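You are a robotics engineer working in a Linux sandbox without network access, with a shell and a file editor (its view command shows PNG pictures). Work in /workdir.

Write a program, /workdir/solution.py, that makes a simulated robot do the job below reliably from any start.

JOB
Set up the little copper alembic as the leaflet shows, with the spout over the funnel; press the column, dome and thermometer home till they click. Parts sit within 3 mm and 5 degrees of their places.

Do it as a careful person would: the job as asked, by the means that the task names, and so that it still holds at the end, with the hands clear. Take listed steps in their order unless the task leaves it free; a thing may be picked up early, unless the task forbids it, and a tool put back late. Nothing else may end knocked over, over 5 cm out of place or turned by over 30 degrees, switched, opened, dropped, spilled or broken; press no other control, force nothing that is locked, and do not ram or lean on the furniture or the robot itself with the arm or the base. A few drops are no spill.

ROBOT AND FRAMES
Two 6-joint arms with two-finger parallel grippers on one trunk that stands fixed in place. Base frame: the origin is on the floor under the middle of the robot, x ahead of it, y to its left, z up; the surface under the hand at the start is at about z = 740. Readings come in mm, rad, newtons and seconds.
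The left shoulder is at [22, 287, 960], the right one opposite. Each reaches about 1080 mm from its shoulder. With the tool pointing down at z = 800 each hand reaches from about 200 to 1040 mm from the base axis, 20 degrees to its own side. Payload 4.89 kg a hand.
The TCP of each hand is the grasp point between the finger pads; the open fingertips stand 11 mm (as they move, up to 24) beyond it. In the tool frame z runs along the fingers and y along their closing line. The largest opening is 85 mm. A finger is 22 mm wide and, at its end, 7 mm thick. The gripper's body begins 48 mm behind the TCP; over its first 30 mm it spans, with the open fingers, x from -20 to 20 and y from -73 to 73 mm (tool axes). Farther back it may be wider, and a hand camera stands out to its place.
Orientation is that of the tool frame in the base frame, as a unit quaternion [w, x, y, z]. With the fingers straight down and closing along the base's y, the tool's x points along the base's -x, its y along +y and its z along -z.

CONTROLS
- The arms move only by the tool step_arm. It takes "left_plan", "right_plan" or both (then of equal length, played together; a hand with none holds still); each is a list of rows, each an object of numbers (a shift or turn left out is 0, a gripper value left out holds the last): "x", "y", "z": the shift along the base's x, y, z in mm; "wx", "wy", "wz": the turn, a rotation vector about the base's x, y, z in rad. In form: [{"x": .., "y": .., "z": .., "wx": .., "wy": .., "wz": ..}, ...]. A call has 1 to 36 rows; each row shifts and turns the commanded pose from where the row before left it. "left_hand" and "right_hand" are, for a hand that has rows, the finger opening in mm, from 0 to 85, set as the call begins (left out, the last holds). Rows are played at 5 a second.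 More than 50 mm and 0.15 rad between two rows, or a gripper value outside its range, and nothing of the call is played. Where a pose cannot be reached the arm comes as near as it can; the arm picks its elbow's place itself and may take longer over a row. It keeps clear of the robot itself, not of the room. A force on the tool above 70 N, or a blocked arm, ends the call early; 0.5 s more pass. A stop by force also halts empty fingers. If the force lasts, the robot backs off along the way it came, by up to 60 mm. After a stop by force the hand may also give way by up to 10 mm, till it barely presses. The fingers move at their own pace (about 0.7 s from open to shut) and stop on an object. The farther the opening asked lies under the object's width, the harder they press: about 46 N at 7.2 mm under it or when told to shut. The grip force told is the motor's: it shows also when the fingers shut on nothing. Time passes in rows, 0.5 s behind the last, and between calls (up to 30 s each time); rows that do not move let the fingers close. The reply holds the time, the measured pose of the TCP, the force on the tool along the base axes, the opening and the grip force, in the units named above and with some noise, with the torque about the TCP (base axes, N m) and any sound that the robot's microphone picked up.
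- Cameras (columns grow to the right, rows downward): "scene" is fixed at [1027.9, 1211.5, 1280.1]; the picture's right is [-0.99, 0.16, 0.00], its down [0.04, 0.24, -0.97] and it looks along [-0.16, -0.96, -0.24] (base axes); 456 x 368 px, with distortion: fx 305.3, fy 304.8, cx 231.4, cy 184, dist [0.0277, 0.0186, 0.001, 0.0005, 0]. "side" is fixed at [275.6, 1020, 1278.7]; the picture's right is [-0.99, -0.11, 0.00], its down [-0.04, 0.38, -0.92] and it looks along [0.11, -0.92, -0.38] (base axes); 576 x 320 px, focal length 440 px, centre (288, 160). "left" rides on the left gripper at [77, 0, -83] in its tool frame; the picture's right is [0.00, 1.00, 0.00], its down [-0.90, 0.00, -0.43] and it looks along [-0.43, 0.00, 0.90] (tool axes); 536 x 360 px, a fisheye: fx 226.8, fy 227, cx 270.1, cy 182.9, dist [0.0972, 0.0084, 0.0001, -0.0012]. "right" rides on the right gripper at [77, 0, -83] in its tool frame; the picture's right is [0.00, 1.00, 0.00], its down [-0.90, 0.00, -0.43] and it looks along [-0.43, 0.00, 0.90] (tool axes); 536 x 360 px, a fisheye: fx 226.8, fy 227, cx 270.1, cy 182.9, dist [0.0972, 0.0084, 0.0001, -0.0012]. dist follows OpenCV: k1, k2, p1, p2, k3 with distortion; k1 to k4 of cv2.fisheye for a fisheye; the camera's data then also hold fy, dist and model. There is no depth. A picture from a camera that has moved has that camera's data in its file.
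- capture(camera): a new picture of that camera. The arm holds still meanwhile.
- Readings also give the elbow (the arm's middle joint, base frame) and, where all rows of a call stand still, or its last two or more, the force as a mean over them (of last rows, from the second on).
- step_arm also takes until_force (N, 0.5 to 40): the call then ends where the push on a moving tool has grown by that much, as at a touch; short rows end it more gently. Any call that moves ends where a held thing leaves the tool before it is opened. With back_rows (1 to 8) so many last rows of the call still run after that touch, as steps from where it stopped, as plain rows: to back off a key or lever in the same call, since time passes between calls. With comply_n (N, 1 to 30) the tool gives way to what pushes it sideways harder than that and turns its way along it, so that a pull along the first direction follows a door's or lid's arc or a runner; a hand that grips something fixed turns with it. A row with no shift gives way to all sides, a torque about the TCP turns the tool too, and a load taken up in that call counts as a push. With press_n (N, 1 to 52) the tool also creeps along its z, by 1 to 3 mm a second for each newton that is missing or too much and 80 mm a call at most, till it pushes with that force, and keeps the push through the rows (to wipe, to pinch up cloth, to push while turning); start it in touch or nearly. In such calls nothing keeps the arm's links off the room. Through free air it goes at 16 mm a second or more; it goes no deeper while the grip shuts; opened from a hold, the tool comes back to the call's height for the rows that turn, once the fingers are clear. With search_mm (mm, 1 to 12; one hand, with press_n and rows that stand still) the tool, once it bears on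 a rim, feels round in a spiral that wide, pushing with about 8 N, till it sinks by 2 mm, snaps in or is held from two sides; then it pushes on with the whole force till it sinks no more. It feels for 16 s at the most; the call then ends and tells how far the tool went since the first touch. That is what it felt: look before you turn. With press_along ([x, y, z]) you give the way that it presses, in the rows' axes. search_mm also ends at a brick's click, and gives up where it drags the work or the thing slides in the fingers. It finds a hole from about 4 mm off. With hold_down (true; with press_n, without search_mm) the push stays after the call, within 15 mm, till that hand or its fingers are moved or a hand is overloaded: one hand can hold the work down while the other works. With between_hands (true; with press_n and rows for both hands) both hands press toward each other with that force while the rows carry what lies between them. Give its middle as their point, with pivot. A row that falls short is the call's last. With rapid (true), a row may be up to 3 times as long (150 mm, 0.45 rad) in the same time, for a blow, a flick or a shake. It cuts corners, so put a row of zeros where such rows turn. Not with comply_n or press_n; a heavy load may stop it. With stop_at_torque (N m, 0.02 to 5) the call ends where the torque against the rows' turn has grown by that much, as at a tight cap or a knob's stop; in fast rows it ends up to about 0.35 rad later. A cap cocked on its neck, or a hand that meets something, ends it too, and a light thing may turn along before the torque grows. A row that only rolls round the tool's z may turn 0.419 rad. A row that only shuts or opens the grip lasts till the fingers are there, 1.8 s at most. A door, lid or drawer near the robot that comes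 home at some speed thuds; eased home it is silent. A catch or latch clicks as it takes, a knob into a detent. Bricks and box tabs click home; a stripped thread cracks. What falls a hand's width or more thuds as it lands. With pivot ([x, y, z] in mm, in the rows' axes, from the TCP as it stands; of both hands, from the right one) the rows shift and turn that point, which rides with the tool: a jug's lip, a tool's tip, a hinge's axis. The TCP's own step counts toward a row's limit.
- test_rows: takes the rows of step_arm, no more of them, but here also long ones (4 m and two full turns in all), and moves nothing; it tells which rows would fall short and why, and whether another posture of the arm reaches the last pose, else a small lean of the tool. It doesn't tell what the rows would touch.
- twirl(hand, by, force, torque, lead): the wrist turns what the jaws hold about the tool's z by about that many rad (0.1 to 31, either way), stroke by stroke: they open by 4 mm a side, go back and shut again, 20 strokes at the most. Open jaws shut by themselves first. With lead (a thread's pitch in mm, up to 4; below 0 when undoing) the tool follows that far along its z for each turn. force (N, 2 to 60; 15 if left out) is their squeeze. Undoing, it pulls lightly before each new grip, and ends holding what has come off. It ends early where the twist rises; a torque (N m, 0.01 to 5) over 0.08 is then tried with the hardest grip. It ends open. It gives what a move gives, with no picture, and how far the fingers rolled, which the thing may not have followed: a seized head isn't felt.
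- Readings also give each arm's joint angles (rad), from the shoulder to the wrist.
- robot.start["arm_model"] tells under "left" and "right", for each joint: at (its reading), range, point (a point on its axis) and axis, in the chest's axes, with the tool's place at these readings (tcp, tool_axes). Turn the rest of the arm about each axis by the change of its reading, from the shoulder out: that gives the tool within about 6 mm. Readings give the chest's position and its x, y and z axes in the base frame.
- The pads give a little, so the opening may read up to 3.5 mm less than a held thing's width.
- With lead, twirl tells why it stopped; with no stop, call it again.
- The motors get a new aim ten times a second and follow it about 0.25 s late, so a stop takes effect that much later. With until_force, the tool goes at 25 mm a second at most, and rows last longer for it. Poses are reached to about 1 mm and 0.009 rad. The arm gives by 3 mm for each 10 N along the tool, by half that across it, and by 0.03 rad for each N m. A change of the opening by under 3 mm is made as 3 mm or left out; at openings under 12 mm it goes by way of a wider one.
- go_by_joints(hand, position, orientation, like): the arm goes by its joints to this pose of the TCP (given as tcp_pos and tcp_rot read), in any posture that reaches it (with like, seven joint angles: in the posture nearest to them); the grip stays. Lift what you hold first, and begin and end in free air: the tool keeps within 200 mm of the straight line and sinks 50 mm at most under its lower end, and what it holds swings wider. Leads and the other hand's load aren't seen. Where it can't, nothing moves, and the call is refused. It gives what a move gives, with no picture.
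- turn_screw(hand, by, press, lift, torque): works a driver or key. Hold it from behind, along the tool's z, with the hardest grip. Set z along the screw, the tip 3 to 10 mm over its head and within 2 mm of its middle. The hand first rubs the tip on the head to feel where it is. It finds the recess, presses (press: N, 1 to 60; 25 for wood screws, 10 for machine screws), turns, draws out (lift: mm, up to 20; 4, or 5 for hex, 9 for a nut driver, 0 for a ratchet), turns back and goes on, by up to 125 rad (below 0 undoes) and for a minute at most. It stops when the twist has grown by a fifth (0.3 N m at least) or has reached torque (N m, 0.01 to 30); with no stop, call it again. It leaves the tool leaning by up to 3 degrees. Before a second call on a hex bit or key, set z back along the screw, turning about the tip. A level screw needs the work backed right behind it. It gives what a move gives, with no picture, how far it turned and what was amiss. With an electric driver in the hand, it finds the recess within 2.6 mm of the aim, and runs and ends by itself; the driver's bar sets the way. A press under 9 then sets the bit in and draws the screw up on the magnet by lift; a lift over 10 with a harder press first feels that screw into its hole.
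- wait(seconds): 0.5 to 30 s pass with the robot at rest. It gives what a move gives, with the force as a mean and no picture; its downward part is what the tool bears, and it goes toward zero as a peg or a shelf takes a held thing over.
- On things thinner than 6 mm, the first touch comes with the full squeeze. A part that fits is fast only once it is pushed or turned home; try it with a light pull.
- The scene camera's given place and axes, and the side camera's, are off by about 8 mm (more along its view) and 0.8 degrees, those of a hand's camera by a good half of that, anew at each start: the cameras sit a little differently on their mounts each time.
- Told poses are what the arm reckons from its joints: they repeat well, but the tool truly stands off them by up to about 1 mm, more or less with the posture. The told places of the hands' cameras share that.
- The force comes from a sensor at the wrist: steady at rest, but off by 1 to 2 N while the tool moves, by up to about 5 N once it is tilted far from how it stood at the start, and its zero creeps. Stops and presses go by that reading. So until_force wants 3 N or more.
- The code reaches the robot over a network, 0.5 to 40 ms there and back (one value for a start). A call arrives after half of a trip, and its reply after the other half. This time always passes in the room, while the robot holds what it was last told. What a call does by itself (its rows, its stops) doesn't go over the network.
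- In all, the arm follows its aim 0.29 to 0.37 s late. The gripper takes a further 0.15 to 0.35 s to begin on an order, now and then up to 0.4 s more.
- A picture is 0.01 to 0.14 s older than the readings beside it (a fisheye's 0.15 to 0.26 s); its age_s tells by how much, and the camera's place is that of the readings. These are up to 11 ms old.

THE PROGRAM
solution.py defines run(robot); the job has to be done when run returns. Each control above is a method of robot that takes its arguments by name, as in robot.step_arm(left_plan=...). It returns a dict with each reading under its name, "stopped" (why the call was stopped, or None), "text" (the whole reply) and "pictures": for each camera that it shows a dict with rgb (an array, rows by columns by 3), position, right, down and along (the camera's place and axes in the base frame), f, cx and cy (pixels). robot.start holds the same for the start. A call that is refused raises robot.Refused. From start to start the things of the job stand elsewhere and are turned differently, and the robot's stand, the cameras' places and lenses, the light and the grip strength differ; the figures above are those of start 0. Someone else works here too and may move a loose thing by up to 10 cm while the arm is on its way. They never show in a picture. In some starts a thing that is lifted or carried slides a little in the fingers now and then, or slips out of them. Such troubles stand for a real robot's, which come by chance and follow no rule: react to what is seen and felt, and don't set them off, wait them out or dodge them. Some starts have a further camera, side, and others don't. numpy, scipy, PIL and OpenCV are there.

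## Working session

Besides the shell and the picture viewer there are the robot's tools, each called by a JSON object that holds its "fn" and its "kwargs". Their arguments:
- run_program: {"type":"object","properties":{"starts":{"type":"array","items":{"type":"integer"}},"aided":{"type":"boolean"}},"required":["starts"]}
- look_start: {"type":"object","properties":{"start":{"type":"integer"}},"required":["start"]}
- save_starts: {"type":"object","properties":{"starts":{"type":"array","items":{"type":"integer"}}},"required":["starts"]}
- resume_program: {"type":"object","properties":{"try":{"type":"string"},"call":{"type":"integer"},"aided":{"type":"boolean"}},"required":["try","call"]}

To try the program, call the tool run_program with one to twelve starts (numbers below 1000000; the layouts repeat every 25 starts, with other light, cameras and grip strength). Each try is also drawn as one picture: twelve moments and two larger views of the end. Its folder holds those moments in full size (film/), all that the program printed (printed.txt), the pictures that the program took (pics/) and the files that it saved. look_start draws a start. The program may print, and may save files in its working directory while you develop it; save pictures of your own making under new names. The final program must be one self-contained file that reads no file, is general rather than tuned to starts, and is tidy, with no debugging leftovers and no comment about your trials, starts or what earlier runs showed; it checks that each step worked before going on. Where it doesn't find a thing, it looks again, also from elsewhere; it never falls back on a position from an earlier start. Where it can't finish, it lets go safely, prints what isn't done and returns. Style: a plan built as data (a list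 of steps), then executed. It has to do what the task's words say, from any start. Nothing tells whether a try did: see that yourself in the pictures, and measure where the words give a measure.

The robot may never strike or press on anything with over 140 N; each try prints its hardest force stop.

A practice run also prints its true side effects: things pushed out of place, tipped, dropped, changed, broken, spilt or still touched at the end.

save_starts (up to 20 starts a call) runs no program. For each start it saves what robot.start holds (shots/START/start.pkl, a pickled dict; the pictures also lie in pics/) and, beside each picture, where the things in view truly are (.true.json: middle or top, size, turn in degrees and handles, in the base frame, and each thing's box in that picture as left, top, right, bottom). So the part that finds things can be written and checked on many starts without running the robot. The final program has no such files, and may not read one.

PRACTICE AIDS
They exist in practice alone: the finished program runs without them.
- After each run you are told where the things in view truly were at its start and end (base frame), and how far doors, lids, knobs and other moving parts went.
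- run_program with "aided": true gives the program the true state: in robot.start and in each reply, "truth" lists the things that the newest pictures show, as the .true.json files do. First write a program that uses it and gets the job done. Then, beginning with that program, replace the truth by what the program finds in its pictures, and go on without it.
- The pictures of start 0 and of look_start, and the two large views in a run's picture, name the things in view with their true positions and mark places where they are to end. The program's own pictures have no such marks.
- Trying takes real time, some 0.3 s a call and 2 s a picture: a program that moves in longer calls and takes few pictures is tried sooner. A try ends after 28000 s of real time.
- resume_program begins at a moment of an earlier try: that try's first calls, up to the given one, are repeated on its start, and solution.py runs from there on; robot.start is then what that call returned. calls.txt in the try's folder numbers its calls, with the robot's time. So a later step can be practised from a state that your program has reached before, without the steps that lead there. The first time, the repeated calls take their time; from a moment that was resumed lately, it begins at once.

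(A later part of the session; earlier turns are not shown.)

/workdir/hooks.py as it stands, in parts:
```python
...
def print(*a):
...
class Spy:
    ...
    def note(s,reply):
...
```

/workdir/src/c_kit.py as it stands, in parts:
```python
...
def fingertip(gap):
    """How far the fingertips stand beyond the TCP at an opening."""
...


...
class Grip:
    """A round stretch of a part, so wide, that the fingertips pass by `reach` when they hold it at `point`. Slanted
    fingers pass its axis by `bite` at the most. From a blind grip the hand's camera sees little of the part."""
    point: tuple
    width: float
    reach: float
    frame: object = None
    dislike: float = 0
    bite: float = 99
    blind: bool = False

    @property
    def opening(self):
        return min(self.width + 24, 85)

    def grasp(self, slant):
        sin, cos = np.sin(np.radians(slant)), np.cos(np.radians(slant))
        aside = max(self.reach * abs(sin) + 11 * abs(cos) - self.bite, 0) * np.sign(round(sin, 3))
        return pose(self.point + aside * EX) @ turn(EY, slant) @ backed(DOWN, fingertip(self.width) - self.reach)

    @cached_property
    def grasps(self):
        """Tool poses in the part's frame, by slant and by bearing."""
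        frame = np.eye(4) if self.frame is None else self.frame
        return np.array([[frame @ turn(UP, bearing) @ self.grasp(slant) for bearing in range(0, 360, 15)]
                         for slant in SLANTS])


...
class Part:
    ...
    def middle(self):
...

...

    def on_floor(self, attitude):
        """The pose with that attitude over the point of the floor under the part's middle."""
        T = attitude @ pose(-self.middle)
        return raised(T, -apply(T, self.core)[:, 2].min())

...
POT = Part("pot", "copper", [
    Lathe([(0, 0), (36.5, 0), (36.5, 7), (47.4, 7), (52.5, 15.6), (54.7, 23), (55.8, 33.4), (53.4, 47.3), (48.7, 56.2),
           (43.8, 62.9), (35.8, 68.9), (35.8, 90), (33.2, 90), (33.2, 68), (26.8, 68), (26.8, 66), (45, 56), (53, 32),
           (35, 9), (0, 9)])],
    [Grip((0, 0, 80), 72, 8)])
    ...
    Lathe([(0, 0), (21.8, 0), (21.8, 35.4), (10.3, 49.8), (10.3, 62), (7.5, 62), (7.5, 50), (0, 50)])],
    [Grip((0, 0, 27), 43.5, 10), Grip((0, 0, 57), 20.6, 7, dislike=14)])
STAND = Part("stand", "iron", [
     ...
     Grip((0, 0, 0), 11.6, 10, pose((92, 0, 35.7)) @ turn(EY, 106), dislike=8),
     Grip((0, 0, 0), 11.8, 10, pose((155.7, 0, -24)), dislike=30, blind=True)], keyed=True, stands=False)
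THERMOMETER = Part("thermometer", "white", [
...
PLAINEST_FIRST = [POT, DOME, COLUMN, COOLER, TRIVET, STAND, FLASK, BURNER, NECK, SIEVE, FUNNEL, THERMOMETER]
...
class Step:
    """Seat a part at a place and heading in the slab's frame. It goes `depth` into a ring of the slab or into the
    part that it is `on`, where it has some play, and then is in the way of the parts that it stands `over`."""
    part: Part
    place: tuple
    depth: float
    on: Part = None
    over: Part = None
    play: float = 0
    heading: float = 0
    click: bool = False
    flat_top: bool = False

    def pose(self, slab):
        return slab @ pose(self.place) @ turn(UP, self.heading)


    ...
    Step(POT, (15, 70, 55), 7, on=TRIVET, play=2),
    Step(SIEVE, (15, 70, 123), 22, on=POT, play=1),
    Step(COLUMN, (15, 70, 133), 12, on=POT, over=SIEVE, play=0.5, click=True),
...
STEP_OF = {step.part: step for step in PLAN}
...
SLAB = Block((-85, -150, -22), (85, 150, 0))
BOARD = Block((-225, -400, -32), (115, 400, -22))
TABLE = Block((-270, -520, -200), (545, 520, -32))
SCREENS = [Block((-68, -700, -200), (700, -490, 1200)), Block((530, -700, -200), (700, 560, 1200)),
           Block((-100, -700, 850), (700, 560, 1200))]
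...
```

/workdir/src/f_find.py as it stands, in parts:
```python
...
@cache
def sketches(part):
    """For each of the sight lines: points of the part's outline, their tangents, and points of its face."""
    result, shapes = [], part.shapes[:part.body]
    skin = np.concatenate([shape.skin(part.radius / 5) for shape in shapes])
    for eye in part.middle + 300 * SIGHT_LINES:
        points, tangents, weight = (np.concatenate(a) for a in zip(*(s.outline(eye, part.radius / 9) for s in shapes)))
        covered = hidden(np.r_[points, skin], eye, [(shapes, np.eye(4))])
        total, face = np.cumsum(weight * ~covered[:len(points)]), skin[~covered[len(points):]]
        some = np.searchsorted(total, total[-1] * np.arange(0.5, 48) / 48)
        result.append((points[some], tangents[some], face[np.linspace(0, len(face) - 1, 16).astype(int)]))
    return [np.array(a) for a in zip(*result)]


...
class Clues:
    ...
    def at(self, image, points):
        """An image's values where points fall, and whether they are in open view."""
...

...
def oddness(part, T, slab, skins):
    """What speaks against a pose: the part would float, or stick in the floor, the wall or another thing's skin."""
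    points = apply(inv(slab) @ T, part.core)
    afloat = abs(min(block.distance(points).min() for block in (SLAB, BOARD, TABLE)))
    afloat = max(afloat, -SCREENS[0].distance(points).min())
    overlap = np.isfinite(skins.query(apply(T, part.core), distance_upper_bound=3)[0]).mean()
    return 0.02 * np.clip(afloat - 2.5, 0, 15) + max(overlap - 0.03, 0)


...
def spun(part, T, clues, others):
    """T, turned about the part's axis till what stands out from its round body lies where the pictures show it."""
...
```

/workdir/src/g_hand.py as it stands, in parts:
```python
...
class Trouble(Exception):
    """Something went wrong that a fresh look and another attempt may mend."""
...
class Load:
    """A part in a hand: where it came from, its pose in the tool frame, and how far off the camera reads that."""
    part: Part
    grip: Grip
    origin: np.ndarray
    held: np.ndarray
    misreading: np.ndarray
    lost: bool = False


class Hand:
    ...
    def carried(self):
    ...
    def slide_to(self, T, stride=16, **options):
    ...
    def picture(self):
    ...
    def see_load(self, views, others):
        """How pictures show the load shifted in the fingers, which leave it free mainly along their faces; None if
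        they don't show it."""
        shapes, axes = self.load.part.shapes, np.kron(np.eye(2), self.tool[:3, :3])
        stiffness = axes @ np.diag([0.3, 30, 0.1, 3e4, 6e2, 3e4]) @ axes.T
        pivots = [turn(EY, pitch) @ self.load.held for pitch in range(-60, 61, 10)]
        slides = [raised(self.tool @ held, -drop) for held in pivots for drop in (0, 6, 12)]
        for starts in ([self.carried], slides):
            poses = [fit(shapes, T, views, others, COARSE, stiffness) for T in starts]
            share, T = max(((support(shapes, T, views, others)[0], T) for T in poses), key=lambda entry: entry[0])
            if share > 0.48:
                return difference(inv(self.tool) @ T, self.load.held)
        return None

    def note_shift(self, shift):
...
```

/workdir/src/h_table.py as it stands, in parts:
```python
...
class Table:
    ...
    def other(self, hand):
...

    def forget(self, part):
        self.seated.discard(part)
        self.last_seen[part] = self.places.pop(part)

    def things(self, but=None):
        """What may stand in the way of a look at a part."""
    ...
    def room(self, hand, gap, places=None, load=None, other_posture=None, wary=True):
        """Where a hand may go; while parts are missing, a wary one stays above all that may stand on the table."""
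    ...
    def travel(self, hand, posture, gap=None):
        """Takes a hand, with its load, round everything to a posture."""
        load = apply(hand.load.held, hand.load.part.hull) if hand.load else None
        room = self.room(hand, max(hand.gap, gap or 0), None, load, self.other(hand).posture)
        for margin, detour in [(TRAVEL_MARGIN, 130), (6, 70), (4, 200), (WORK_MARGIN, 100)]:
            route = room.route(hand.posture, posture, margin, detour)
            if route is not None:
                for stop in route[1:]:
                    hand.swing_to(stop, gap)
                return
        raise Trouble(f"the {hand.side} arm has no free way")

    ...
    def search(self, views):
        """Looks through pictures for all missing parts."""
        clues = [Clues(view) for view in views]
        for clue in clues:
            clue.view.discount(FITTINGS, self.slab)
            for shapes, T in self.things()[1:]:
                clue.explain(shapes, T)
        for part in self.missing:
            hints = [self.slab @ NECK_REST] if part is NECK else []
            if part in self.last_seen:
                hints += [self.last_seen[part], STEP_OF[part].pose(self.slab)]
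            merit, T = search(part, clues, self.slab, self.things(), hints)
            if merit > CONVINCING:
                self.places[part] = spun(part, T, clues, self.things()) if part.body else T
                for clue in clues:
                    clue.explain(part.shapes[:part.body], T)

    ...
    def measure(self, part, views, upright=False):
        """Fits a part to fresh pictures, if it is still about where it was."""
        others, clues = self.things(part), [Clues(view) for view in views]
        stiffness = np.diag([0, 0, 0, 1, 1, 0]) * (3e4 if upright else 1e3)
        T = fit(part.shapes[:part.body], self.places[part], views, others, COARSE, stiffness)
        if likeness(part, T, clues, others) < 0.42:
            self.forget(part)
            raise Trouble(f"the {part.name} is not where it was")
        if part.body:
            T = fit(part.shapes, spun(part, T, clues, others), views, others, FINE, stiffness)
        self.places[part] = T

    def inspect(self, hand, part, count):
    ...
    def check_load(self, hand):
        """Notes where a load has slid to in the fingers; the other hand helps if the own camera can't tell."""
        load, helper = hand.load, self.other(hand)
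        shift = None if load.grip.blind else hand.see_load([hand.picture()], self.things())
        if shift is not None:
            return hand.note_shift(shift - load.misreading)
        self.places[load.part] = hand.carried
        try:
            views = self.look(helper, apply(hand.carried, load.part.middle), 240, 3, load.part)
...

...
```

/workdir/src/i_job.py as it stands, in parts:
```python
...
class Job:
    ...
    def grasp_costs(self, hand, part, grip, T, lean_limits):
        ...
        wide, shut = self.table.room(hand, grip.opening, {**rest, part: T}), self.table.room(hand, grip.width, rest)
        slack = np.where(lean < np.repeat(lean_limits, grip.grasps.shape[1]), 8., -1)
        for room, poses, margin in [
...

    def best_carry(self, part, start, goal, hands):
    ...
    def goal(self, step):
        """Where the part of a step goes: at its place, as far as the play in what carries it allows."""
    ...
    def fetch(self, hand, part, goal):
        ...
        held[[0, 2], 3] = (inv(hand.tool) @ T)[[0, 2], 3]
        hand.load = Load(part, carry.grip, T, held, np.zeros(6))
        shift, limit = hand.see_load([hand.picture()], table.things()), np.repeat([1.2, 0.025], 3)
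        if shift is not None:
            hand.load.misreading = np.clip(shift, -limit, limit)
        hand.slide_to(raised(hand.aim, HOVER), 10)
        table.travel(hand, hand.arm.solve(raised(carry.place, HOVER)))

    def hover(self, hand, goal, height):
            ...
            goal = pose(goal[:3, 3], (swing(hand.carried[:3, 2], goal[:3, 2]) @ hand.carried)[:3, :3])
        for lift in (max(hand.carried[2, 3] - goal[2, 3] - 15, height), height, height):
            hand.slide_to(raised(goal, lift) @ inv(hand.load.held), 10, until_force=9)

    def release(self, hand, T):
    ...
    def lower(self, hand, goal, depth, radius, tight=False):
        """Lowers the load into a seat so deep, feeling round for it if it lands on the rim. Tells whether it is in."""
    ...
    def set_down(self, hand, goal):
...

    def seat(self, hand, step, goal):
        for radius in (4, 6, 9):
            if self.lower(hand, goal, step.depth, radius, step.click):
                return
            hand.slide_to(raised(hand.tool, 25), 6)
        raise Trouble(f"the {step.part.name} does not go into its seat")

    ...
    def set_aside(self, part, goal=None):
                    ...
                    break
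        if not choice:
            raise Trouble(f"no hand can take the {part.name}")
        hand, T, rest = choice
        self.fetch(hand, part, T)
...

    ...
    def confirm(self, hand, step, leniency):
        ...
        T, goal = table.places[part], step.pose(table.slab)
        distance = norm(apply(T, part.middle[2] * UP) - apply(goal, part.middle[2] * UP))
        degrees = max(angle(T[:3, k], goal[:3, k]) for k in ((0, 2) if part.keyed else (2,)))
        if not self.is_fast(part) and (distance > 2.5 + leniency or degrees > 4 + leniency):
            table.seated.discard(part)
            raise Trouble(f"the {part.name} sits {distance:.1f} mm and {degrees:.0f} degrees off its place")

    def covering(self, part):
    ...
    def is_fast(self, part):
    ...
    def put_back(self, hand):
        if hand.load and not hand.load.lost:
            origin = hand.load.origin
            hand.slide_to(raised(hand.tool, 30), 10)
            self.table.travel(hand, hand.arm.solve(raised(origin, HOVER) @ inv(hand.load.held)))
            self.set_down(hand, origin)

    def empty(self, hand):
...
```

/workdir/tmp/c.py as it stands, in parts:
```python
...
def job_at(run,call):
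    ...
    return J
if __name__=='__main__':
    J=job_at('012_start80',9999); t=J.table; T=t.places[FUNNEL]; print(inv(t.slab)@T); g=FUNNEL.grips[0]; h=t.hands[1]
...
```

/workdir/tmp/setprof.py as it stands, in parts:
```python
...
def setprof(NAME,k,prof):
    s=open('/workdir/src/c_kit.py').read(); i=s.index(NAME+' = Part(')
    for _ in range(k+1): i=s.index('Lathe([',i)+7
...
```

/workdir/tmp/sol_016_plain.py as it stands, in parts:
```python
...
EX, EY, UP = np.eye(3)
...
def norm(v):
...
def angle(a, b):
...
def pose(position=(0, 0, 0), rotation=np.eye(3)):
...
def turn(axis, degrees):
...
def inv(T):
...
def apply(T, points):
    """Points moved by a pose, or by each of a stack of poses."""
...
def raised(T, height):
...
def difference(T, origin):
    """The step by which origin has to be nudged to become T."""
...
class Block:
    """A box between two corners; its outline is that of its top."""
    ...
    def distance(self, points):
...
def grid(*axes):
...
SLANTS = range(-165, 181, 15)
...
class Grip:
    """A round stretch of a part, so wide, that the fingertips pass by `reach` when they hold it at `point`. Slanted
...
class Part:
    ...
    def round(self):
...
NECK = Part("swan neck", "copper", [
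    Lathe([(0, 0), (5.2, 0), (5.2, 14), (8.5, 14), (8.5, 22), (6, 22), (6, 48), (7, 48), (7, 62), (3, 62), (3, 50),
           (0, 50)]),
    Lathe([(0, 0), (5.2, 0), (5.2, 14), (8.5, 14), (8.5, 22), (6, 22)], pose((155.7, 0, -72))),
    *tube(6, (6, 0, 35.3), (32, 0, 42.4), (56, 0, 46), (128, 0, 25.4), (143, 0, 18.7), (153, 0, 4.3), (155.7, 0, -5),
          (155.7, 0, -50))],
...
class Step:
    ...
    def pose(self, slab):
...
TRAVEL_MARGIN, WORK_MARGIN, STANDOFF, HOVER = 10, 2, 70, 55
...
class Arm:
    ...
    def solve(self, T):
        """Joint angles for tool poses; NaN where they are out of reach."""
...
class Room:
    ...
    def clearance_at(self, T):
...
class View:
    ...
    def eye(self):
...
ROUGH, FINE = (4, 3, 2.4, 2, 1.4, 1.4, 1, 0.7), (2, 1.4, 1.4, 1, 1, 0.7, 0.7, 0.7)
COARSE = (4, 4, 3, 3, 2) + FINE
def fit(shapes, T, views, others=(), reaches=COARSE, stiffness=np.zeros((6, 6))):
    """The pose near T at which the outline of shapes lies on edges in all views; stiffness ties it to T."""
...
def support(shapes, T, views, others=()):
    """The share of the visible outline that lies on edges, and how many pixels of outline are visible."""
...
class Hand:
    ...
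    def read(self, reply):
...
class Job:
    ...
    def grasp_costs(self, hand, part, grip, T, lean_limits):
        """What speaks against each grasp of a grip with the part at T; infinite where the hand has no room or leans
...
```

```bash
cd /workdir && for r in 128 132 138; do echo == $r; awk '/carry swan neck/{f=1} f' runs/015_start$r/log.txt | grep -v "gone? \|forget" | cut -c1-190 | sed 's/cpu[0-9]*//' | head -42; done
```

```text
== 128
[675 2015s ]  carry swan neck left grip 0 10.0 lean 1.0 0.0
[680 2032s ]  measure swan neck [-168.3   -0.3   54.3] tilt 1.3 hd -90.4 [64, 66] like 66 ([355.0, -28.0, 819.0], 0)
[680 2032s ]  carry swan neck left grip 0 10.0 lean 15.0 15.0
[682 2037s ]  measure swan neck [-168.3   -0.1   53.7] tilt 1.2 hd -90.4 [63, 66, 72] like 68 ([355.0, -28.0, 819.0], 0)
[687 2047s ]   load 1 [ 0.2  0.  -0.4  0.3  0.   0.2] gap 12.0
[689 2052s ] dropping at [-154.2    0.2  120.2] tilt 1.2 hd -90.2
[690 2054s ]    robot: ['heard: thud'] at [369.4, -3.7, 951.5] gap 35.6 of 4 rows /do:swan neck/fetch:swan neck/fetch:swan neck
[690 2054s ] !! While setting the swan neck: test drop of swan neck
[706 2102s ]  search swan neck [-148.5   32.6  -19.2] tilt 71.9 hd -67.3 60 [60, 59, 59, 59] ([400.0, 9.0, 764.0], 72)
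[714 2147s ]  measure dome [ 14.7  70.  173.3] tilt 0.2 hd 0.3 [64, 69, 68] like 68 ([540.0, 119.0, 988.0], 0)
[722 2174s ]  measure cooler [ 31.4 -84.5 100. ] tilt 0.5 hd -179.6 [67, 57, 70] like 66 ([535.0, -36.0, 914.0], 0)
[722 2174s ]  carry swan neck left grip 4 52.5 lean 19.0 72.0
[727 2190s ]  measure swan neck [-149.5   34.1  -17.3] tilt 72.6 hd -66.6 [53, 57] like 55 ([400.0, 9.0, 764.0], 72)
[727 2190s ]  carry swan neck left grip 4 52.0 lean 19.0 72.0
[729 2198s ]  measure swan neck [-149.4   34.2  -17.4] tilt 72.5 hd -66.5 [53, 57, 55] like 55 ([400.0, 9.0, 764.0], 72)
[734 2207s ]   load 1 None gap 12.0
[738 2227s ]  fetched swan neck for [ 15.  70. 245.] tilt 0.0 hd -84.5
[739 2227s ]   load 1 [ 0.7  0.2  1.7  0.1  6.5 -0.6] gap 12.0
[744 2241s ]   touch True [ 15.   69.8 243.2] tilt 0.4 hd -84.6 [-5.5, -0.9, 0.7]
[745 2244s ]   press 7 [ 15.4  69.3 240.8] tilt 0.6 hd -84.8 [-5.2, -2.4, 4.9] 12.0
[754 2275s ] !! While setting the swan neck: the swan neck is not where it was
[762 2298s ]    TRUTH moved swan neck [538.0, 44.0, 1004.0] [523.0, 46.0, 1003.0] 42
[763 2302s ]    TRUTH moved swan neck [523.0, 46.0, 1003.0] [354.0, 15.0, 758.0] 92
[763 2307s ]    robot: ['heard: thud'] at [467.0, -24.4, 966.1] gap 85.3 of 21 rows /find_missing
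[769 2321s ]  search swan neck [ 17.   69.4 245.5] tilt 1.8 hd -84.4 12 [31, 28, 15, 13] ([354.0, 15.0, 758.0], 92)
[779 2358s ]  search swan neck [-202.9   36.8  -18. ] tilt 89.5 hd -60.0 57 [60, 60, 59, 58] ([354.0, 15.0, 758.0], 92)
[779 2358s ] !! While setting the swan neck: no hand can take the swan neck
[781 2393s ] !! While setting the swan neck: no hand can take the swan neck
[783 2426s ] !! While setting the swan neck: no hand can take the swan neck
[785 2459s ] !! While setting the swan neck: no hand can take the swan neck
[785 2459s ] cut short in development
[785 2459s ] end
== 132
[481 1388s ]  carry swan neck left grip 0 10.0 lean 15.0 15.0
[487 1410s ]  measure swan neck [-168.7   -0.1   53.7] tilt 1.4 hd -90.2 [62, 56] like 59 ([305.0, -28.0, 819.0], 0)
[487 1410s ]  carry swan neck left grip 0 10.0 lean 14.0 15.0
[490 1423s ]  measure swan neck [-168.7   -0.    53.6] tilt 1.2 hd -90.2 [62, 56, 61] like 60 ([305.0, -28.0, 819.0], 0)
[495 1432s ]   load 1 [ 0.6 -0.  -0.3  0.1  0.3  0.2] gap 12.0
[497 1439s ] dropping at [-30.1  33.9 239.8] tilt 0.4 hd -86.1
[498 1441s ]    robot: ['heard: thud'] at [447.7, 30.8, 1070.3] gap 35.5 of 4 rows /do:swan neck/fetch:swan neck/fetch:swan neck
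[498 1441s ] !! While setting the swan neck: test drop of swan neck
[511 1473s ]  search swan neck [-101.1 -205.1  -16. ] tilt 79.1 hd 38.8 55 [55, 55, 55, 50] ([437.0, -113.0, 772.0], 79)
[518 1515s ]  measure dome [ 15.8  70.4 173.1] tilt 0.2 hd 0.4 [63, 62, 59] like 62 ([490.0, 120.0, 988.0], 0)
[524 1532s ]  measure cooler [ 29.1 -84.7 100.3] tilt 0.3 hd 177.5 [61, 62, 63] like 65 ([483.0, -34.0, 914.0], 0)
[524 1532s ]  carry swan neck right grip 3 42.0 lean 18.0 61.0
[533 1566s ]  measure dome [ 15.2  70.3 173.2] tilt 0.2 hd 0.2 [65, 66, 60] like 65 ([490.0, 120.0, 988.0], 0)
[539 1584s ]  measure swan neck [-102.2 -204.8  -14.5] tilt 79.4 hd 38.5 [54, 52] like 53 ([437.0, -113.0, 772.0], 79)
[539 1584s ]  carry swan neck right grip 3 41.1 lean 33.0 47.0
[541 1589s ]  measure swan neck [-102.2 -204.9  -14.4] tilt 79.1 hd 38.4 [53, 52, 60] like 55 ([437.0, -113.0, 772.0], 79)
[546 1598s ]   load 1 None gap 13.7
[547 1598s ]    TRUTH moved little funnel [435.0, -34.0, 838.0] [433.0, -32.0, 840.0] 17
[550 1622s ]  fetched swan neck for [ 15.  70. 245.] tilt 0.0 hd -84.5
[551 1622s ]   load 1 None gap 12.4
[561 1661s ]   load 3 None gap 12.4
[565 1679s ]   touch True [ 15.3  69.9 258.4] tilt 0.4 hd -84.6 [-1.8, 0.0, -0.7]
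[566 1681s ]   press 7 [ 16.1  70.1 256.5] tilt 1.1 hd -84.7 [-1.5, -1.6, 4.9] 12.4
[567 1684s ]    robot: ['heard: thud, thud', 'stopped in row 8 (right hand): the held thing left the tool; the commanded pose is now the measured one'] at [479.7, 61.7, 1077.8] gap 0.0
[567 1684s ] !! While setting the swan neck: the swan neck slipped out of the fingers
[568 1684s ]    TRUTH moved swan neck [665.0, 89.0, 757.0] [670.0, 92.0, 748.0] 92
[589 1746s ]  search swan neck [233.2 -26.6 -25.5] tilt 91.7 hd 124.2 65 [66, 66, 65, 65] ([670.0, 92.0, 748.0], 92)
[598 1786s ]  measure dome [ 15.5  70.3 173. ] tilt 0.3 hd 0.0 [66, 69, 58] like 65 ([491.0, 120.0, 988.0], 0)
[607 1814s ]  measure cooler [ 29.4 -84.6 100.1] tilt 0.3 hd 178.2 [63, 54, 64] like 63 ([483.0, -34.0, 914.0], 0)
[612 1844s ]  measure swan neck [232.1 -27.  -23.2] tilt 91.0 hd 124.0 [48, 54] like 51 ([670.0, 92.0, 748.0], 92)
[612 1844s ] !! While setting the swan neck: the left hand has no room to take the swan neck
[614 1850s ]  carry swan neck left grip 4 64.3 lean 29.0 82.0
[621 1876s ]  measure dome [ 15.9  70.  173.9] tilt 0.2 hd -0.1 [64, 67, 68] like 67 ([491.0, 120.0, 988.0], 0)
[625 1888s ]  measure swan neck [231.8 -27.4 -24.3] tilt 89.4 hd 123.8 [54, 53] like 54 ([670.0, 92.0, 748.0], 92)
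[625 1888s ]  carry swan neck left grip 4 63.9 lean 29.0 82.0
[627 1892s ]  measure swan neck [231.9 -27.1 -24.5] tilt 88.9 hd 123.8 [53, 52, 53] like 53 ([670.0, 92.0, 748.0], 92)
[632 1901s ]   load 1 [-7.8 -0.  15.3  0.2  8.9 -0.4] gap 12.0
[636 1922s ]  fetched swan neck for [ 15.  70. 245.] tilt 0.0 hd -84.5
[637 1922s ]   load 1 [ 2.1  5.7  1.4  0.2  1.1 -0.4] gap 12.0
[642 1939s ]   touch True [ 15.7  70.  251.8] tilt 0.6 hd -84.6 [1.9, -0.3, -3.8]
[643 1939s ]    TRUTH moved coil cooler [483.0, -34.0, 914.0] [482.0, -37.0, 915.0] 1
[643 1941s ]   press 7 [ 15.6  69.9 247.8] tilt 1.5 hd -84.5 [2.9, 1.6, 4.3] 12.4
== 138
[459 1336s ]  carry swan neck left grip 0 10.0 lean 1.0 0.0
[466 1368s ]  measure swan neck [-169.9   -1.5   52.1] tilt 1.4 hd -90.0 [59, 70] like 63 ([355.0, -128.0, 819.0], 0)
[466 1368s ]  carry swan neck left grip 0 10.2 lean 1.0 0.0
[469 1378s ]  measure swan neck [-169.8   -1.6   51.3] tilt 1.7 hd -90.0 [58, 69, 69] like 64 ([355.0, -128.0, 819.0], 0)
[474 1388s ]   load 1 [ 2.1 -0.1 -1.3 -0.3  1.7  0.1] gap 11.5
[476 1393s ] dropping at [-155.1   -1.7  118. ] tilt 1.6 hd -89.5
[477 1395s ] !! While setting the swan neck: test drop of swan neck
[494 1450s ]  search swan neck [-148.9   38.9  -18.5] tilt 72.8 hd -71.4 59 [59, 59, 59, 58] ([393.0, -87.0, 763.0], 74)
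[502 1501s ]  measure dome [ 14.7  69.3 173.1] tilt 0.1 hd -0.1 [69, 68, 70] like 70 ([540.0, 19.0, 988.0], 0)
[510 1527s ]  measure cooler [ 30.  -84.1 100.4] tilt 0.1 hd 179.3 [64, 52, 71] like 65 ([534.0, -134.0, 914.0], 0)
[510 1527s ]  carry swan neck right grip 4 65.2 lean 19.0 90.0
[518 1556s ]  measure dome [ 14.5  69.1 173.7] tilt 0.1 hd -0.6 [69, 65, 71] like 70 ([540.0, 19.0, 988.0], 0)
[524 1571s ]  measure swan neck [-149.5   38.9  -17.8] tilt 73.5 hd -71.1 [59, 57] like 58 ([393.0, -87.0, 763.0], 74)
[524 1571s ]  carry swan neck right grip 3 62.0 lean 27.0 90.0
[526 1577s ]  measure swan neck [-149.3   38.9  -18.1] tilt 73.2 hd -71.1 [59, 56, 53] like 57 ([393.0, -87.0, 763.0], 74)
[531 1586s ]   load 1 None gap 12.4
[534 1602s ]  fetched swan neck for [ 15.  70. 245.] tilt 0.0 hd -84.5
[535 1602s ]   load 1 [ 21.5  -6.1 -40.2   0.   43.1  -0.1] gap 12.1
[541 1628s ]   touch False [ 15.1  70.  235.4] tilt 0.0 hd -84.4 [-0.2, 2.6, 1.4]
[543 1631s ]   load 1 None gap 12.1
[551 1664s ]   load 3 [-26.5 -12.   43.1   0.2 -49.4  -0.3] gap 12.1
[557 1694s ]   touch True [ 14.5  69.8 253.5] tilt 0.1 hd -84.5 [-1.0, 3.4, 2.1]
[558 1696s ]   press 7 [ 14.9  70.5 253.3] tilt 0.6 hd -84.5 [-1.8, 2.3, 7.7] 12.1
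[559 1706s ]    robot: ['stopped in row 8 (right hand): it sank and bears again, or is held from two sides; the commanded pose is now the measured one'] at [522.5, -43.4, 1062.4] gap 1
[559 1706s ]   press 10 6 [ 17.1  73.4 235.1] tilt 6.2 hd -84.7 [-2.2, 3.6, 4.0] 12.8
[562 1719s ]    robot: ['heard: thud'] at [514.7, -84.8, 1110.5] gap 85.1 of 30 rows /do:swan neck/confirm:swan neck/inspect:swan neck
[569 1741s ] !! While setting the swan neck: the swan neck is not where it was
[583 1772s ]  search swan neck [ 147.7 -429.4   23.9] tilt 127.0 hd -170.9 33 [53, 48, 48, 47] ([759.0, -122.0, 748.0], 92)
[595 1817s ]  search swan neck [318.1 -40.6 -45.9] tilt 52.5 hd -170.4 35 [65, 61, 61, 61] ([759.0, -122.0, 748.0], 92)
[641 1991s ]  search swan neck [-63.3 502.5  28.1] tilt 6.0 hd 78.3 41 [54, 50, 49, 46] ([759.0, -122.0, 748.0], 92)
[641 1991s ]  search thermometer [-162.6 -201.4  -21.5] tilt 1.0 hd -0.0 77 [72, 72, 0, 0] ([362.0, -251.0, 764.0], 0)
[686 2148s ]  search swan neck [ 141.8 -422.9   26.3] tilt 121.8 hd -157.8 32 [45, 44, 43, 42] ([759.0, -122.0, 748.0], 92)
[686 2148s ]  search thermometer [-164.1 -199.1  -22.1] tilt 5.4 hd 0.0 70 [65, 64, 13, 12] ([362.0, -251.0, 764.0], 0)
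[686 2148s ] !! While setting the swan neck: the swan neck is not to be seen
[699 2205s ]  search swan neck [317.6 -25.7 -37.5] tilt 51.1 hd -15.2 20 [33, 31, 31, 27] ([759.0, -122.0, 748.0], 92)
[710 2250s ]  search swan neck [ 140.  -452.8   16.4] tilt 132.5 hd -173.0 32 [51, 50, 49, 46] ([759.0, -122.0, 748.0], 92)
[756 2424s ]  search swan neck [-219.4 -510.6  -14.6] tilt 13.5 hd -148.7 22 [52, 50, 49, 49] ([759.0, -122.0, 748.0], 92)
[756 2424s ]  search thermometer [-162.7 -201.3  -21.3] tilt 0.6 hd -0.1 73 [68, 68, 0, 0] ([362.0, -251.0, 764.0], 0)
[801 2575s ]  search swan neck [  53.5 -391.7   14.8] tilt 29.8 hd -23.7 28 [41, 40, 40, 38] ([759.0, -122.0, 748.0], 92)
[801 2575s ]  search thermometer [-164.2 -199.4  -22.3] tilt 5.1 hd -0.0 68 [63, 63, 14, 14] ([362.0, -251.0, 764.0], 0)
[801 2575s ] !! While setting the swan neck: the swan neck is not to be seen
[801 2575s ] cut short in development
```

```bash
cd /workdir && cat > tmp/n1.py <<'E'
exec(open('/workdir/tmp/c.py').read().split("if __name__")[0])
J=job_at('015_start128',9999); t=J.table; T=t.places[NECK]; print(inv(t.slab)@T, [p.name for p in t.missing])
G=NECK.grips[:3]+[Grip((0,0,12),17,8),Grip((0,0,0),17,8,pose((155.7,0,-60))),Grip((0,0,0),11.6,10,pose((120,0,27.7))@turn(EY,106))]
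G+=[replace(g,reach=g.reach/3,bite=4.5) for g in G]
for k,g in enumerate(G):
    print(k,apply(inv(t.slab)@T@(np.eye(4) if g.frame is None else g.frame),g.point),[ (np.isfinite(c).sum(),c.min().round(1)) for h in t.hands for c in [J.grasp_costs(h,NECK,g,T,np.full(len(SLANTS),68))[0]]])
E
python tmp/n1.py
```

```text
[[   0.5     0.01    0.87 -202.93]
 [  -0.87   -0.      0.5    36.82]
 [   0.01   -1.      0.01  -17.96]
 [   0.      0.      0.      1.  ]] []
0 [-138.95   16.05  -17.31] [(np.int64(0), np.float64(inf)), (np.int64(0), np.float64(inf))]
1 [-125.98  -24.97  -17.15] [(np.int64(0), np.float64(inf)), (np.int64(0), np.float64(inf))]
2 [-145.79 -109.99  -17.27] [(np.int64(0), np.float64(inf)), (np.int64(0), np.float64(inf))]
3 [-192.54   42.82  -17.86] [(np.int64(0), np.float64(inf)), (np.int64(0), np.float64(inf))]
4 [-176.96 -128.01  -17.56] [(np.int64(0), np.float64(inf)), (np.int64(0), np.float64(inf))]
5 [-118.9   -53.21  -17.06] [(np.int64(0), np.float64(inf)), (np.int64(0), np.float64(inf))]
6 [-138.95   16.05  -17.31] [(np.int64(0), np.float64(inf)), (np.int64(0), np.float64(inf))]
7 [-125.98  -24.97  -17.15] [(np.int64(0), np.float64(inf)), (np.int64(0), np.float64(inf))]
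8 [-145.79 -109.99  -17.27] [(np.int64(0), np.float64(inf)), (np.int64(0), np.float64(inf))]
9 [-192.54   42.82  -17.86] [(np.int64(0), np.float64(inf)), (np.int64(0), np.float64(inf))]
10 [-176.96 -128.01  -17.56] [(np.int64(0), np.float64(inf)), (np.int64(0), np.float64(inf))]
11 [-118.9   -53.21  -17.06] [(np.int64(0), np.float64(inf)), (np.int64(0), np.float64(inf))]
```

```bash
cd /workdir && for r in 128 129; do echo == $r; awk '/drop of flask/{f=1} /carry stand/{f=0} f' runs/015_start$r/log.txt | grep -v "gone? \|forget" | cut -c1-170 | sed 's/cpu[0-9]*//' | head -24; done; grep -B7 "has been moved" runs/015_start129/log.txt runs/015_start139/log.txt -h | cut -c1-170 | sed 's/cpu[0-9]*//' | head -40
```

```text
== 128
[319 933s ] !! While setting the flask: test drop of flask
[336 981s ]  search flask [ -57.5 -353.1    0.5] tilt 89.9 hd -105.3 74 [74, 74, 74, 74] ([492.0, -322.0, 772.0], 90)
[344 1008s ]  measure dome [ 14.8  69.9 173.3] tilt 0.1 hd 0.4 [65, 69, 66] like 68 ([540.0, 119.0, 988.0], 0)
[349 1025s ]  measure flask [ -56.7 -351.5    0.2] tilt 89.9 hd -102.4 [63, 71] like 67 ([492.0, -322.0, 772.0], 90)
[349 1025s ]  carry flask left grip 1 73.3 lean 0.0 90.0
[354 1043s ]  measure flask [ -56.9 -351.8   -0.5] tilt 89.0 hd -50.8 [60, 74, 72] like 69 ([492.0, -322.0, 772.0], 90)
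[359 1054s ] !! While setting the flask: the fingers missed the flask
[376 1104s ]  search flask [ -63.7 -361.     0.5] tilt 90.3 hd 174.5 80 [75, 39, 0, 0] ([486.0, -329.0, 772.0], 90)
[383 1130s ]  measure flask [ -63.4 -359.6   -0.5] tilt 89.3 hd -52.8 [67, 73] like 70 ([486.0, -329.0, 772.0], 90)
[383 1130s ]  carry flask left grip 1 73.7 lean 1.0 90.0
[387 1147s ]  measure flask [ -63.5 -360.    -1.2] tilt 88.6 hd -45.1 [66, 71, 72] like 71 ([486.0, -329.0, 772.0], 90)
[392 1158s ] !! While setting the flask: the fingers missed the flask
[409 1213s ]  search flask [ -65.  -362.6    0.3] tilt 89.9 hd -114.2 80 [75, 75, 0, 0] ([484.0, -331.0, 772.0], 90)
[417 1241s ]  measure flask [ -64.5 -361.1   -0.2] tilt 89.2 hd -54.7 [67, 74] like 71 ([484.0, -331.0, 772.0], 90)
[417 1241s ]  carry flask left grip 1 72.5 lean 15.0 90.0
[421 1258s ]  measure flask [ -64.5 -361.2   -0.6] tilt 88.7 hd -48.3 [67, 73, 72] like 72 ([484.0, -331.0, 772.0], 90)
[426 1270s ] !! While setting the flask: the fingers missed the flask
[441 1317s ]  search flask [ -66.4 -364.2    0.8] tilt 89.9 hd -115.8 79 [74, 74, 0, 0] ([483.0, -333.0, 772.0], 90)
[448 1353s ]  measure flask [ -65.9 -362.9   -0.1] tilt 89.6 hd -71.8 [69, 74] like 72 ([483.0, -333.0, 772.0], 90)
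[448 1353s ]  carry flask left grip 0 24.7 lean 15.0 47.0
[451 1362s ]  measure flask [ -65.9 -362.9    0.1] tilt 89.8 hd -93.8 [70, 73, 69] like 72 ([483.0, -333.0, 772.0], 90)
[456 1372s ]   load 1 [-0.7  0.2 -0.7 -0.   1.  -0.1] gap 43.3
[460 1394s ]  fetched flask for [-154.4  375.6   -6.6] tilt 45.0 hd 45.0
[461 1394s ]   load 1 [-0.6  0.4  0.1 -0.   1.4 -0.1] gap 43.3
== 129
[427 1347s ] !! While setting the flask: test drop of flask
[443 1394s ]  search flask [ -44.  -167.1    0.1] tilt 90.0 hd -171.9 71 [71, 71, 71, 71] ([482.0, -148.0, 772.0], 90)
[451 1426s ]  measure dome [ 15.5  69.7 173.9] tilt 0.1 hd -0.1 [63, 68, 67] like 67 ([540.0, 120.0, 988.0], 0)
[451 1426s ]  carry flask right grip 1 49.1 lean 33.0 60.0
[457 1448s ]  measure flask [ -43.3 -166.9   -0.4] tilt 89.4 hd -120.8 [74, 70] like 73 ([482.0, -148.0, 772.0], 90)
[457 1448s ]  carry flask right grip 1 49.3 lean 32.0 60.0
[459 1457s ]  measure flask [ -43.3 -166.8   -0.4] tilt 89.6 hd -132.0 [74, 70, 72] like 73 ([482.0, -148.0, 772.0], 90)
[464 1468s ] !! While setting the flask: the fingers missed the flask
[480 1523s ]  search flask [ -45.9 -167.4    0.4] tilt 89.0 hd -112.9 76 [71, 71, 0, 0] ([479.0, -148.0, 772.0], 90)
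[480 1523s ]  carry flask right grip 1 46.1 lean 32.0 60.0
[485 1538s ]  measure flask [ -45.8 -166.8   -0.1] tilt 90.0 hd 177.8 [71, 71] like 73 ([479.0, -148.0, 772.0], 90)
[485 1538s ]  carry flask right grip 1 47.1 lean 33.0 60.0
[488 1546s ]  measure flask [ -45.7 -166.8    0.3] tilt 90.5 hd 127.5 [71, 70, 70] like 72 ([479.0, -148.0, 772.0], 90)
[493 1557s ] !! While setting the flask: the fingers missed the flask
[507 1605s ]  search flask [ -42.  -167.1    0.6] tilt 89.5 hd -127.4 79 [74, 74, 0, 0] ([483.0, -148.0, 772.0], 90)
[507 1605s ]  carry flask right grip 1 49.1 lean 33.0 60.0
[512 1619s ]  measure flask [ -41.9 -166.7   -0.2] tilt 89.5 hd -132.5 [71, 59] like 66 ([483.0, -148.0, 772.0], 90)
[512 1619s ]  carry flask right grip 1 49.2 lean 33.0 60.0
[516 1635s ]  measure flask [ -41.7 -166.8    0.1] tilt 89.9 hd -167.0 [71, 58, 68] like 67 ([483.0, -148.0, 772.0], 90)
[521 1646s ] !! While setting the flask: the fingers missed the flask
[537 1701s ]  search flask [ -34.4 -167.3    0.3] tilt 88.8 hd -108.0 76 [71, 71, 0, 0] ([491.0, -148.0, 772.0], 90)
[537 1701s ]  carry flask right grip 1 51.6 lean 40.0 60.0
[542 1719s ]  measure flask [ -34.1 -167.1    1.4] tilt 91.0 hd 112.4 [71, 69] like 71 ([491.0, -148.0, 772.0], 90)
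[542 1719s ]  carry flask right grip 3 64.1 lean 34.0 60.0
[178 620s ]   forget trivet
[190 657s ]  search trivet [ 85.8 218.5  22.2] tilt 87.7 hd 3.5 74 [69, 68, 0, 0] ([580.0, 272.0, 795.0], 88)
[190 657s ]  carry trivet left grip 0 35.5 lean 50.0 45.0
[195 671s ]  measure trivet [ 86.  218.7  22.2] tilt 87.8 hd 4.0 [68, 65] like 67 ([580.0, 272.0, 795.0], 88)
[195 671s ]  carry trivet left grip 0 35.5 lean 50.0 45.0
[198 682s ]   gone? trivet True [ 25.8 997.5]
[198 682s ]   forget trivet
[198 682s ] !! While setting the trivet: the trivet has been moved
[213 729s ]  search trivet [ 78.3 190.5  22.2] tilt 87.8 hd 131.8 68 [68, 68, 68, 68] ([580.0, 261.0, 795.0], 88)
[213 729s ]  carry trivet left grip 0 29.6 lean 62.0 30.0
[217 747s ]  measure trivet [ 77.8 190.6  22. ] tilt 87.8 hd 131.7 [65, 65] like 65 ([580.0, 261.0, 795.0], 88)
[217 747s ]  carry trivet left grip 0 29.6 lean 62.0 30.0
[221 760s ]   gone? trivet True [  14.3 1197.9]
[221 760s ]   forget trivet
[221 760s ] !! While setting the trivet: the trivet has been moved
--
[164 550s ]   press 7 [ 80.9 279.2  20.4] tilt 89.7 hd 91.3 [0.4, -0.4, 7.8] 6.0
[168 562s ]   forget trivet
[178 591s ]  search trivet [ 80.2 269.6  22.1] tilt 87.4 hd -1.9 72 [67, 63, 0, 0] ([525.0, 271.0, 795.0], 88)
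[178 591s ]  carry trivet left grip 0 35.4 lean 50.0 45.0
[183 605s ]  measure trivet [ 80.3 269.4  21.7] tilt 87.5 hd -2.2 [68, 68] like 68 ([525.0, 271.0, 795.0], 88)
[183 605s ]   gone? pot True [ 23.6 481.6]
[183 605s ]   forget pot
[183 605s ] !! While setting the trivet: the pot has been moved
```

```bash
cd /workdir && python - <<'E'
def sub(p,*pairs):
    s=open(p).read()
    for old,new in pairs:
        assert s.count(old)==1,(p,old,s.count(old)); s=s.replace(old,new)
    open(p,'w').write(s)
sub('src/c_kit.py',
("""    fingers pass its axis by `bite` at the most. From a blind grip the hand's camera sees little of the part.\"\"\"""","""    fingers pass its axis by `bite` at the most.\"\"\""""),
("    blind: bool = False\n",""),
("Grip((0, 0, 57), 20.6, 7, dislike=14)","Grip((0, 0, 61), 20.6, 7, dislike=14)"),
("""     Grip((0, 0, 0), 11.8, 10, pose((155.7, 0, -24)), dislike=30, blind=True)], keyed=True, stands=False)""",
 """     Grip((0, 0, 0), 11.8, 10, pose((155.7, 0, -24)), dislike=20),
     Grip((0, 0, 12), 17, 10, dislike=30)], keyed=True, stands=False)"""),
("""    def on_floor(self, attitude):
""","""    @cache
    def admits(self, grip):
        \"\"\"For each grasp of a grip, whether the pads shut on it without first meeting a thicker stretch.\"\"\"
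        tip, half = fingertip(grip.width), grip.width / 2
        pad, tools = Block((-11, half + 1.5, tip - 38), (11, half + 9, tip)), grip.grasps.reshape(-1, 4, 4)
        points = (self.skin - tools[:, None, :3, 3]) @ tools[:, :3, :3]
        points[..., 1] = abs(points[..., 1])
        return pad.distance(points).min(axis=1) > 0

    def on_floor(self, attitude):
"""),
("""    part that it is `on`, where it has some play, and then is in the way of the parts that it stands `over`.\"\"\"""",
 """    part that it is `on`, where it has some play, and then is in the way of the parts that it stands `over`. If it
    sits farther aside than the tolerance, it is seated anew.\"\"\""""),
("    heading: float = 0\n","    tolerance: float = 2.3\n    heading: float = 0\n"),
("on=POT, play=1),","on=POT, play=1, tolerance=1.5),"),
)
sub('src/f_find.py',
("""@cache
def sketches(part):""","""def floor_gap(part, T, slab):
    \"\"\"How far a part at a pose stays clear of the slab, the board and the table.\"\"\"
    points = apply(inv(slab) @ T, part.core)
    return min(block.distance(points).min() for block in (SLAB, BOARD, TABLE))


@cache
def sketches(part):"""),
("""    points = apply(inv(slab) @ T, part.core)
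    afloat = abs(min(block.distance(points).min() for block in (SLAB, BOARD, TABLE)))
    afloat = max(afloat, -SCREENS[0].distance(points).min())
    overlap = np.isfinite(skins.query(apply(T, part.core), distance_upper_bound=3)[0]).mean()
""","""    points = apply(T, part.core)
    afloat = max(abs(floor_gap(part, T, slab)), -SCREENS[0].at(slab).distance(points).min())
    overlap = np.isfinite(skins.query(points, distance_upper_bound=3)[0]).mean()
"""))
sub('src/g_hand.py',
('''    """A part in a hand: where it came from, its pose in the tool frame, and how far off the camera reads that."""
    part: Part
    grip: Grip
    origin: np.ndarray
    held: np.ndarray
    misreading: np.ndarray
    lost: bool = False
''','''    """A part in a hand: where it and the tool were when it was taken, its pose in the tool frame, and how far off
    the hand's camera reads that."""
    part: Part
    grip: Grip
    origin: np.ndarray
    pick: np.ndarray
    held: np.ndarray
    misreading: np.ndarray
    lost: bool = False

    @property
    def awkward(self):
        """A long part that was taken up lying may roll in the fingers, and their camera sees little of it."""
        return not self.part.round and self.origin[2, 2] < 0.9
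'''),
("""        pivots = [turn(EY, pitch) @ self.load.held for pitch in range(-60, 61, 10)]
        slides = [raised(self.tool @ held, -drop) for held in pivots for drop in (0, 6, 12)]
        for starts in ([self.carried], slides):
            poses = [fit(shapes, T, views, others, COARSE, stiffness) for T in starts]
            share, T = max(((support(shapes, T, views, others)[0], T) for T in poses), key=lambda entry: entry[0])
            if share > 0.48:
                return difference(inv(self.tool) @ T, self.load.held)
        return None
""","""        pinch = pose((fingertip(load.grip.width) - load.grip.reach) * UP)
        turns = [(roll, pitch, 0) for roll in range(-48, 49, 8) for pitch in (-24, -12, 0, 12, 24)]
        for shifts in ([(0, 0, 0)], turns if load.awkward else grid([0], range(-60, 61, 10), (0, 6, 12))):
            starts = [raised(self.tool @ pinch @ turn(EY, pitch) @ turn(EX, roll) @ inv(pinch) @ load.held, -drop)
                      for roll, pitch, drop in shifts]
            poses = [fit(shapes, T, views, others, COARSE, stiffness) for T in starts]
            (share, length), T = max(((support(shapes, T, views, others), T) for T in poses), key=lambda e: e[0])
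            if share > 0.48 and length > 3.5 * load.part.radius:
                return difference(inv(self.tool) @ T, load.held)
        return None
"""),
("        shapes, axes = self.load.part.shapes, np.kron(np.eye(2), self.tool[:3, :3])\n","        load, shapes, axes = self.load, self.load.part.shapes, np.kron(np.eye(2), self.tool[:3, :3])\n"))
sub('src/h_table.py',
("""        load = apply(hand.load.held, hand.load.part.hull) if hand.load else None
""","""        if np.isnan(posture).any():
            raise Trouble(f"the {hand.side} arm does not reach that far")
        load = apply(hand.load.held, hand.load.part.hull) if hand.load else None
"""),
("""    def forget(self, part):
""","""    def note(self, part, T):
        self.places[part] = raised(T, max(-floor_gap(part, T, self.slab), 0))

    def forget(self, part):
"""),
("                self.places[part] = spun(part, T, clues, self.things()) if part.body else T\n","                self.note(part, spun(part, T, clues, self.things()) if part.body else T)\n"),
("""            T = fit(part.shapes, spun(part, T, clues, others), views, others, FINE, stiffness)
        self.places[part] = T
""","""            T = fit(part.shapes, spun(part, T, clues, others), views, others, FINE, stiffness)
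        self.note(part, T)
"""),
("""        \"\"\"Notes where a load has slid to in the fingers; the other hand helps if the own camera can't tell.\"\"\"
        load, helper = hand.load, self.other(hand)
        shift = None if load.grip.blind else hand.see_load([hand.picture()], self.things())
        if shift is not None:
            return hand.note_shift(shift - load.misreading)
""","""        \"\"\"Notes where a load has slid to in the fingers; the other hand helps unless it has plainly slid little.\"\"\"
        load, helper = hand.load, self.other(hand)
        own = None if load.awkward else hand.see_load([hand.picture()], self.things())
        if own is not None and norm(own[3:]) < 0.3:
            return hand.note_shift(own - load.misreading)
"""),
("""        if shift is not None:
            hand.note_shift(shift)
""","""        if shift is not None or own is not None:
            hand.note_shift(own if shift is None else shift)
        elif load.awkward:
            raise Trouble(f"it is not clear how the {load.part.name} sits in the fingers")
"""))
sub('src/i_job.py',
("slack = np.where(lean < np.repeat(lean_limits, grip.grasps.shape[1]), 8., -1)","slack = np.where(part.admits(grip) & (lean < np.repeat(lean_limits, grip.grasps.shape[1])), 8., -1)"),
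("""        hand.load = Load(part, carry.grip, T, held, np.zeros(6))
        shift, limit = hand.see_load([hand.picture()], table.things()), np.repeat([1.2, 0.025], 3)
        if shift is not None:
            hand.load.misreading = np.clip(shift, -limit, limit)
""","""        hand.load = Load(part, carry.grip, T, hand.aim, held, np.zeros(6))
        if not hand.load.awkward and (shift := hand.see_load([hand.picture()], table.things())) is not None:
            limit = np.repeat([1.2, 0.025], 3)
            hand.load.misreading = np.clip(shift, -limit, limit)
"""),
("""        for lift in (max(hand.carried[2, 3] - goal[2, 3] - 15, height), height, height):
            hand.slide_to(raised(goal, lift) @ inv(hand.load.held), 10, until_force=9)
""","""        tool, high = goal @ inv(hand.load.held), max(hand.carried[2, 3] - goal[2, 3] - 15, height)
        if self.table.room(hand, hand.gap).clearance_at(np.array([tool, raised(tool, high)])).min() < -4:
            raise Trouble(f"the {hand.load.part.name} has slid too far in the fingers")
        for lift in (high, height, height):
            hand.slide_to(raised(tool, lift), 10, until_force=9)
"""),
("""            if self.lower(hand, goal, step.depth, radius, step.click):
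                return
""","""            if self.lower(hand, goal, step.depth, radius, step.click) and self.may_let_go(hand, goal):
                return
"""),
("""    def seat(self, hand, step, goal):
""","""    def may_let_go(self, hand, goal):
        \"\"\"An awkward load may have turned in the fingers instead of sinking into its seat, so it is looked at.\"\"\"
        if not hand.load.awkward:
            return True
        self.table.check_load(hand)
        return norm(apply(hand.carried, hand.load.part.hull) - apply(goal, hand.load.part.hull)).max() < 8

    def seat(self, hand, step, goal):
"""),
("""        if not choice:
            raise""","""        if not choice:
            table.forget(part)
            raise"""),
("""        distance = norm(apply(T, part.middle[2] * UP) - apply(goal, part.middle[2] * UP))
        degrees = max(angle(T[:3, k], goal[:3, k]) for k in ((0, 2) if part.keyed else (2,)))
        if not self.is_fast(part) and (distance > 2.5 + leniency or degrees > 4 + leniency):
            table.seated.discard(part)
            raise Trouble(f"the {part.name} sits {distance:.1f} mm and {degrees:.0f} degrees off its place")
""","""        off = apply(T, part.middle[2] * UP) - apply(goal, part.middle[2] * UP)
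        degrees = max(angle(T[:3, k], goal[:3, k]) for k in ((0, 2) if part.keyed else (2,)))
        if not self.is_fast(part) and max(norm(off[:2]) - step.tolerance, norm(off) - 2.6, degrees - 4) > leniency:
            table.seated.discard(part)
            raise Trouble(f"the {part.name} sits {norm(off):.1f} mm and {degrees:.0f} degrees off its place")
"""),
("""            origin = hand.load.origin
            hand.slide_to(raised(hand.tool, 30), 10)
            self.table.travel(hand, hand.arm.solve(raised(origin, HOVER) @ inv(hand.load.held)))
            self.set_down(hand, origin)
""","""            hand.slide_to(raised(hand.tool, 30), 10)
            self.table.travel(hand, hand.arm.solve(raised(hand.load.pick, HOVER)))
            self.set_down(hand, hand.load.origin)
"""))
E
awk 'length>120' src/*.py
cat > tmp/n2.py <<'E'
exec(open('/workdir/tmp/c.py').read().split("if __name__")[0])
for p in PLAINEST_FIRST:
    print(p.name,[ (int(p.admits(g).sum()),int(p.admits(g).reshape(24,24)[11].sum())) for g in p.grips])
J=job_at('015_start128',9999); t=J.table; t.note(NECK,t.places[NECK]); T=t.places[NECK]; print((inv(t.slab)@T)[:3,3])
for k,g in enumerate(NECK.grips):
    print(k,[ (int(np.isfinite(c).sum()),float(c.min().round(1))) for h in t.hands for c in [J.grasp_costs(h,NECK,g,T,np.full(len(SLANTS),68))[0]]])
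c=J.best_carry(NECK,T,J.goal(STEP_OF[NECK]),t.hands); print(c and (c.cost,c.hand.side,NECK.grips.index(c.grip),angle(c.pick[:3,2],-UP),angle(c.place[:3,2],-UP)))
E
python tmp/n2.py
```

```text
pot [(312, 24), (314, 24)]
dome [(306, 24), (360, 24)]
column [(408, 24), (476, 24)]
cooler [(576, 24), (518, 24), (566, 24), (518, 24)]
trivet [(176, 24), (132, 24), (48, 24), (48, 24)]
stand [(576, 24), (576, 24), (576, 24), (576, 24)]
flask [(576, 24), (360, 24), (576, 24), (408, 24)]
burner [(576, 24), (576, 24)]
swan neck [(328, 6), (576, 24), (402, 6), (474, 6), (448, 2), (576, 24), (478, 2), (490, 6)]
sieve [(408, 24), (576, 24), (408, 24), (576, 24)]
funnel [(576, 24), (0, 0), (576, 24), (168, 0)]
thermometer [(576, 24), (132, 0), (576, 24), (264, 0)]
[-202.93   36.82  -13.73]
0 [(0, inf), (0, inf)]
1 [(0, inf), (0, inf)]
2 [(0, inf), (0, inf)]
3 [(0, inf), (0, inf)]
4 [(0, inf), (0, inf)]
5 [(4, 5.3), (4, 5.3)]
6 [(6, 9.3), (4, 9.3)]
7 [(0, inf), (0, inf)]
(np.float64(67.53221303620803), 'right', 5, np.float64(14.824118568854344), np.float64(94.09096733883143))
```

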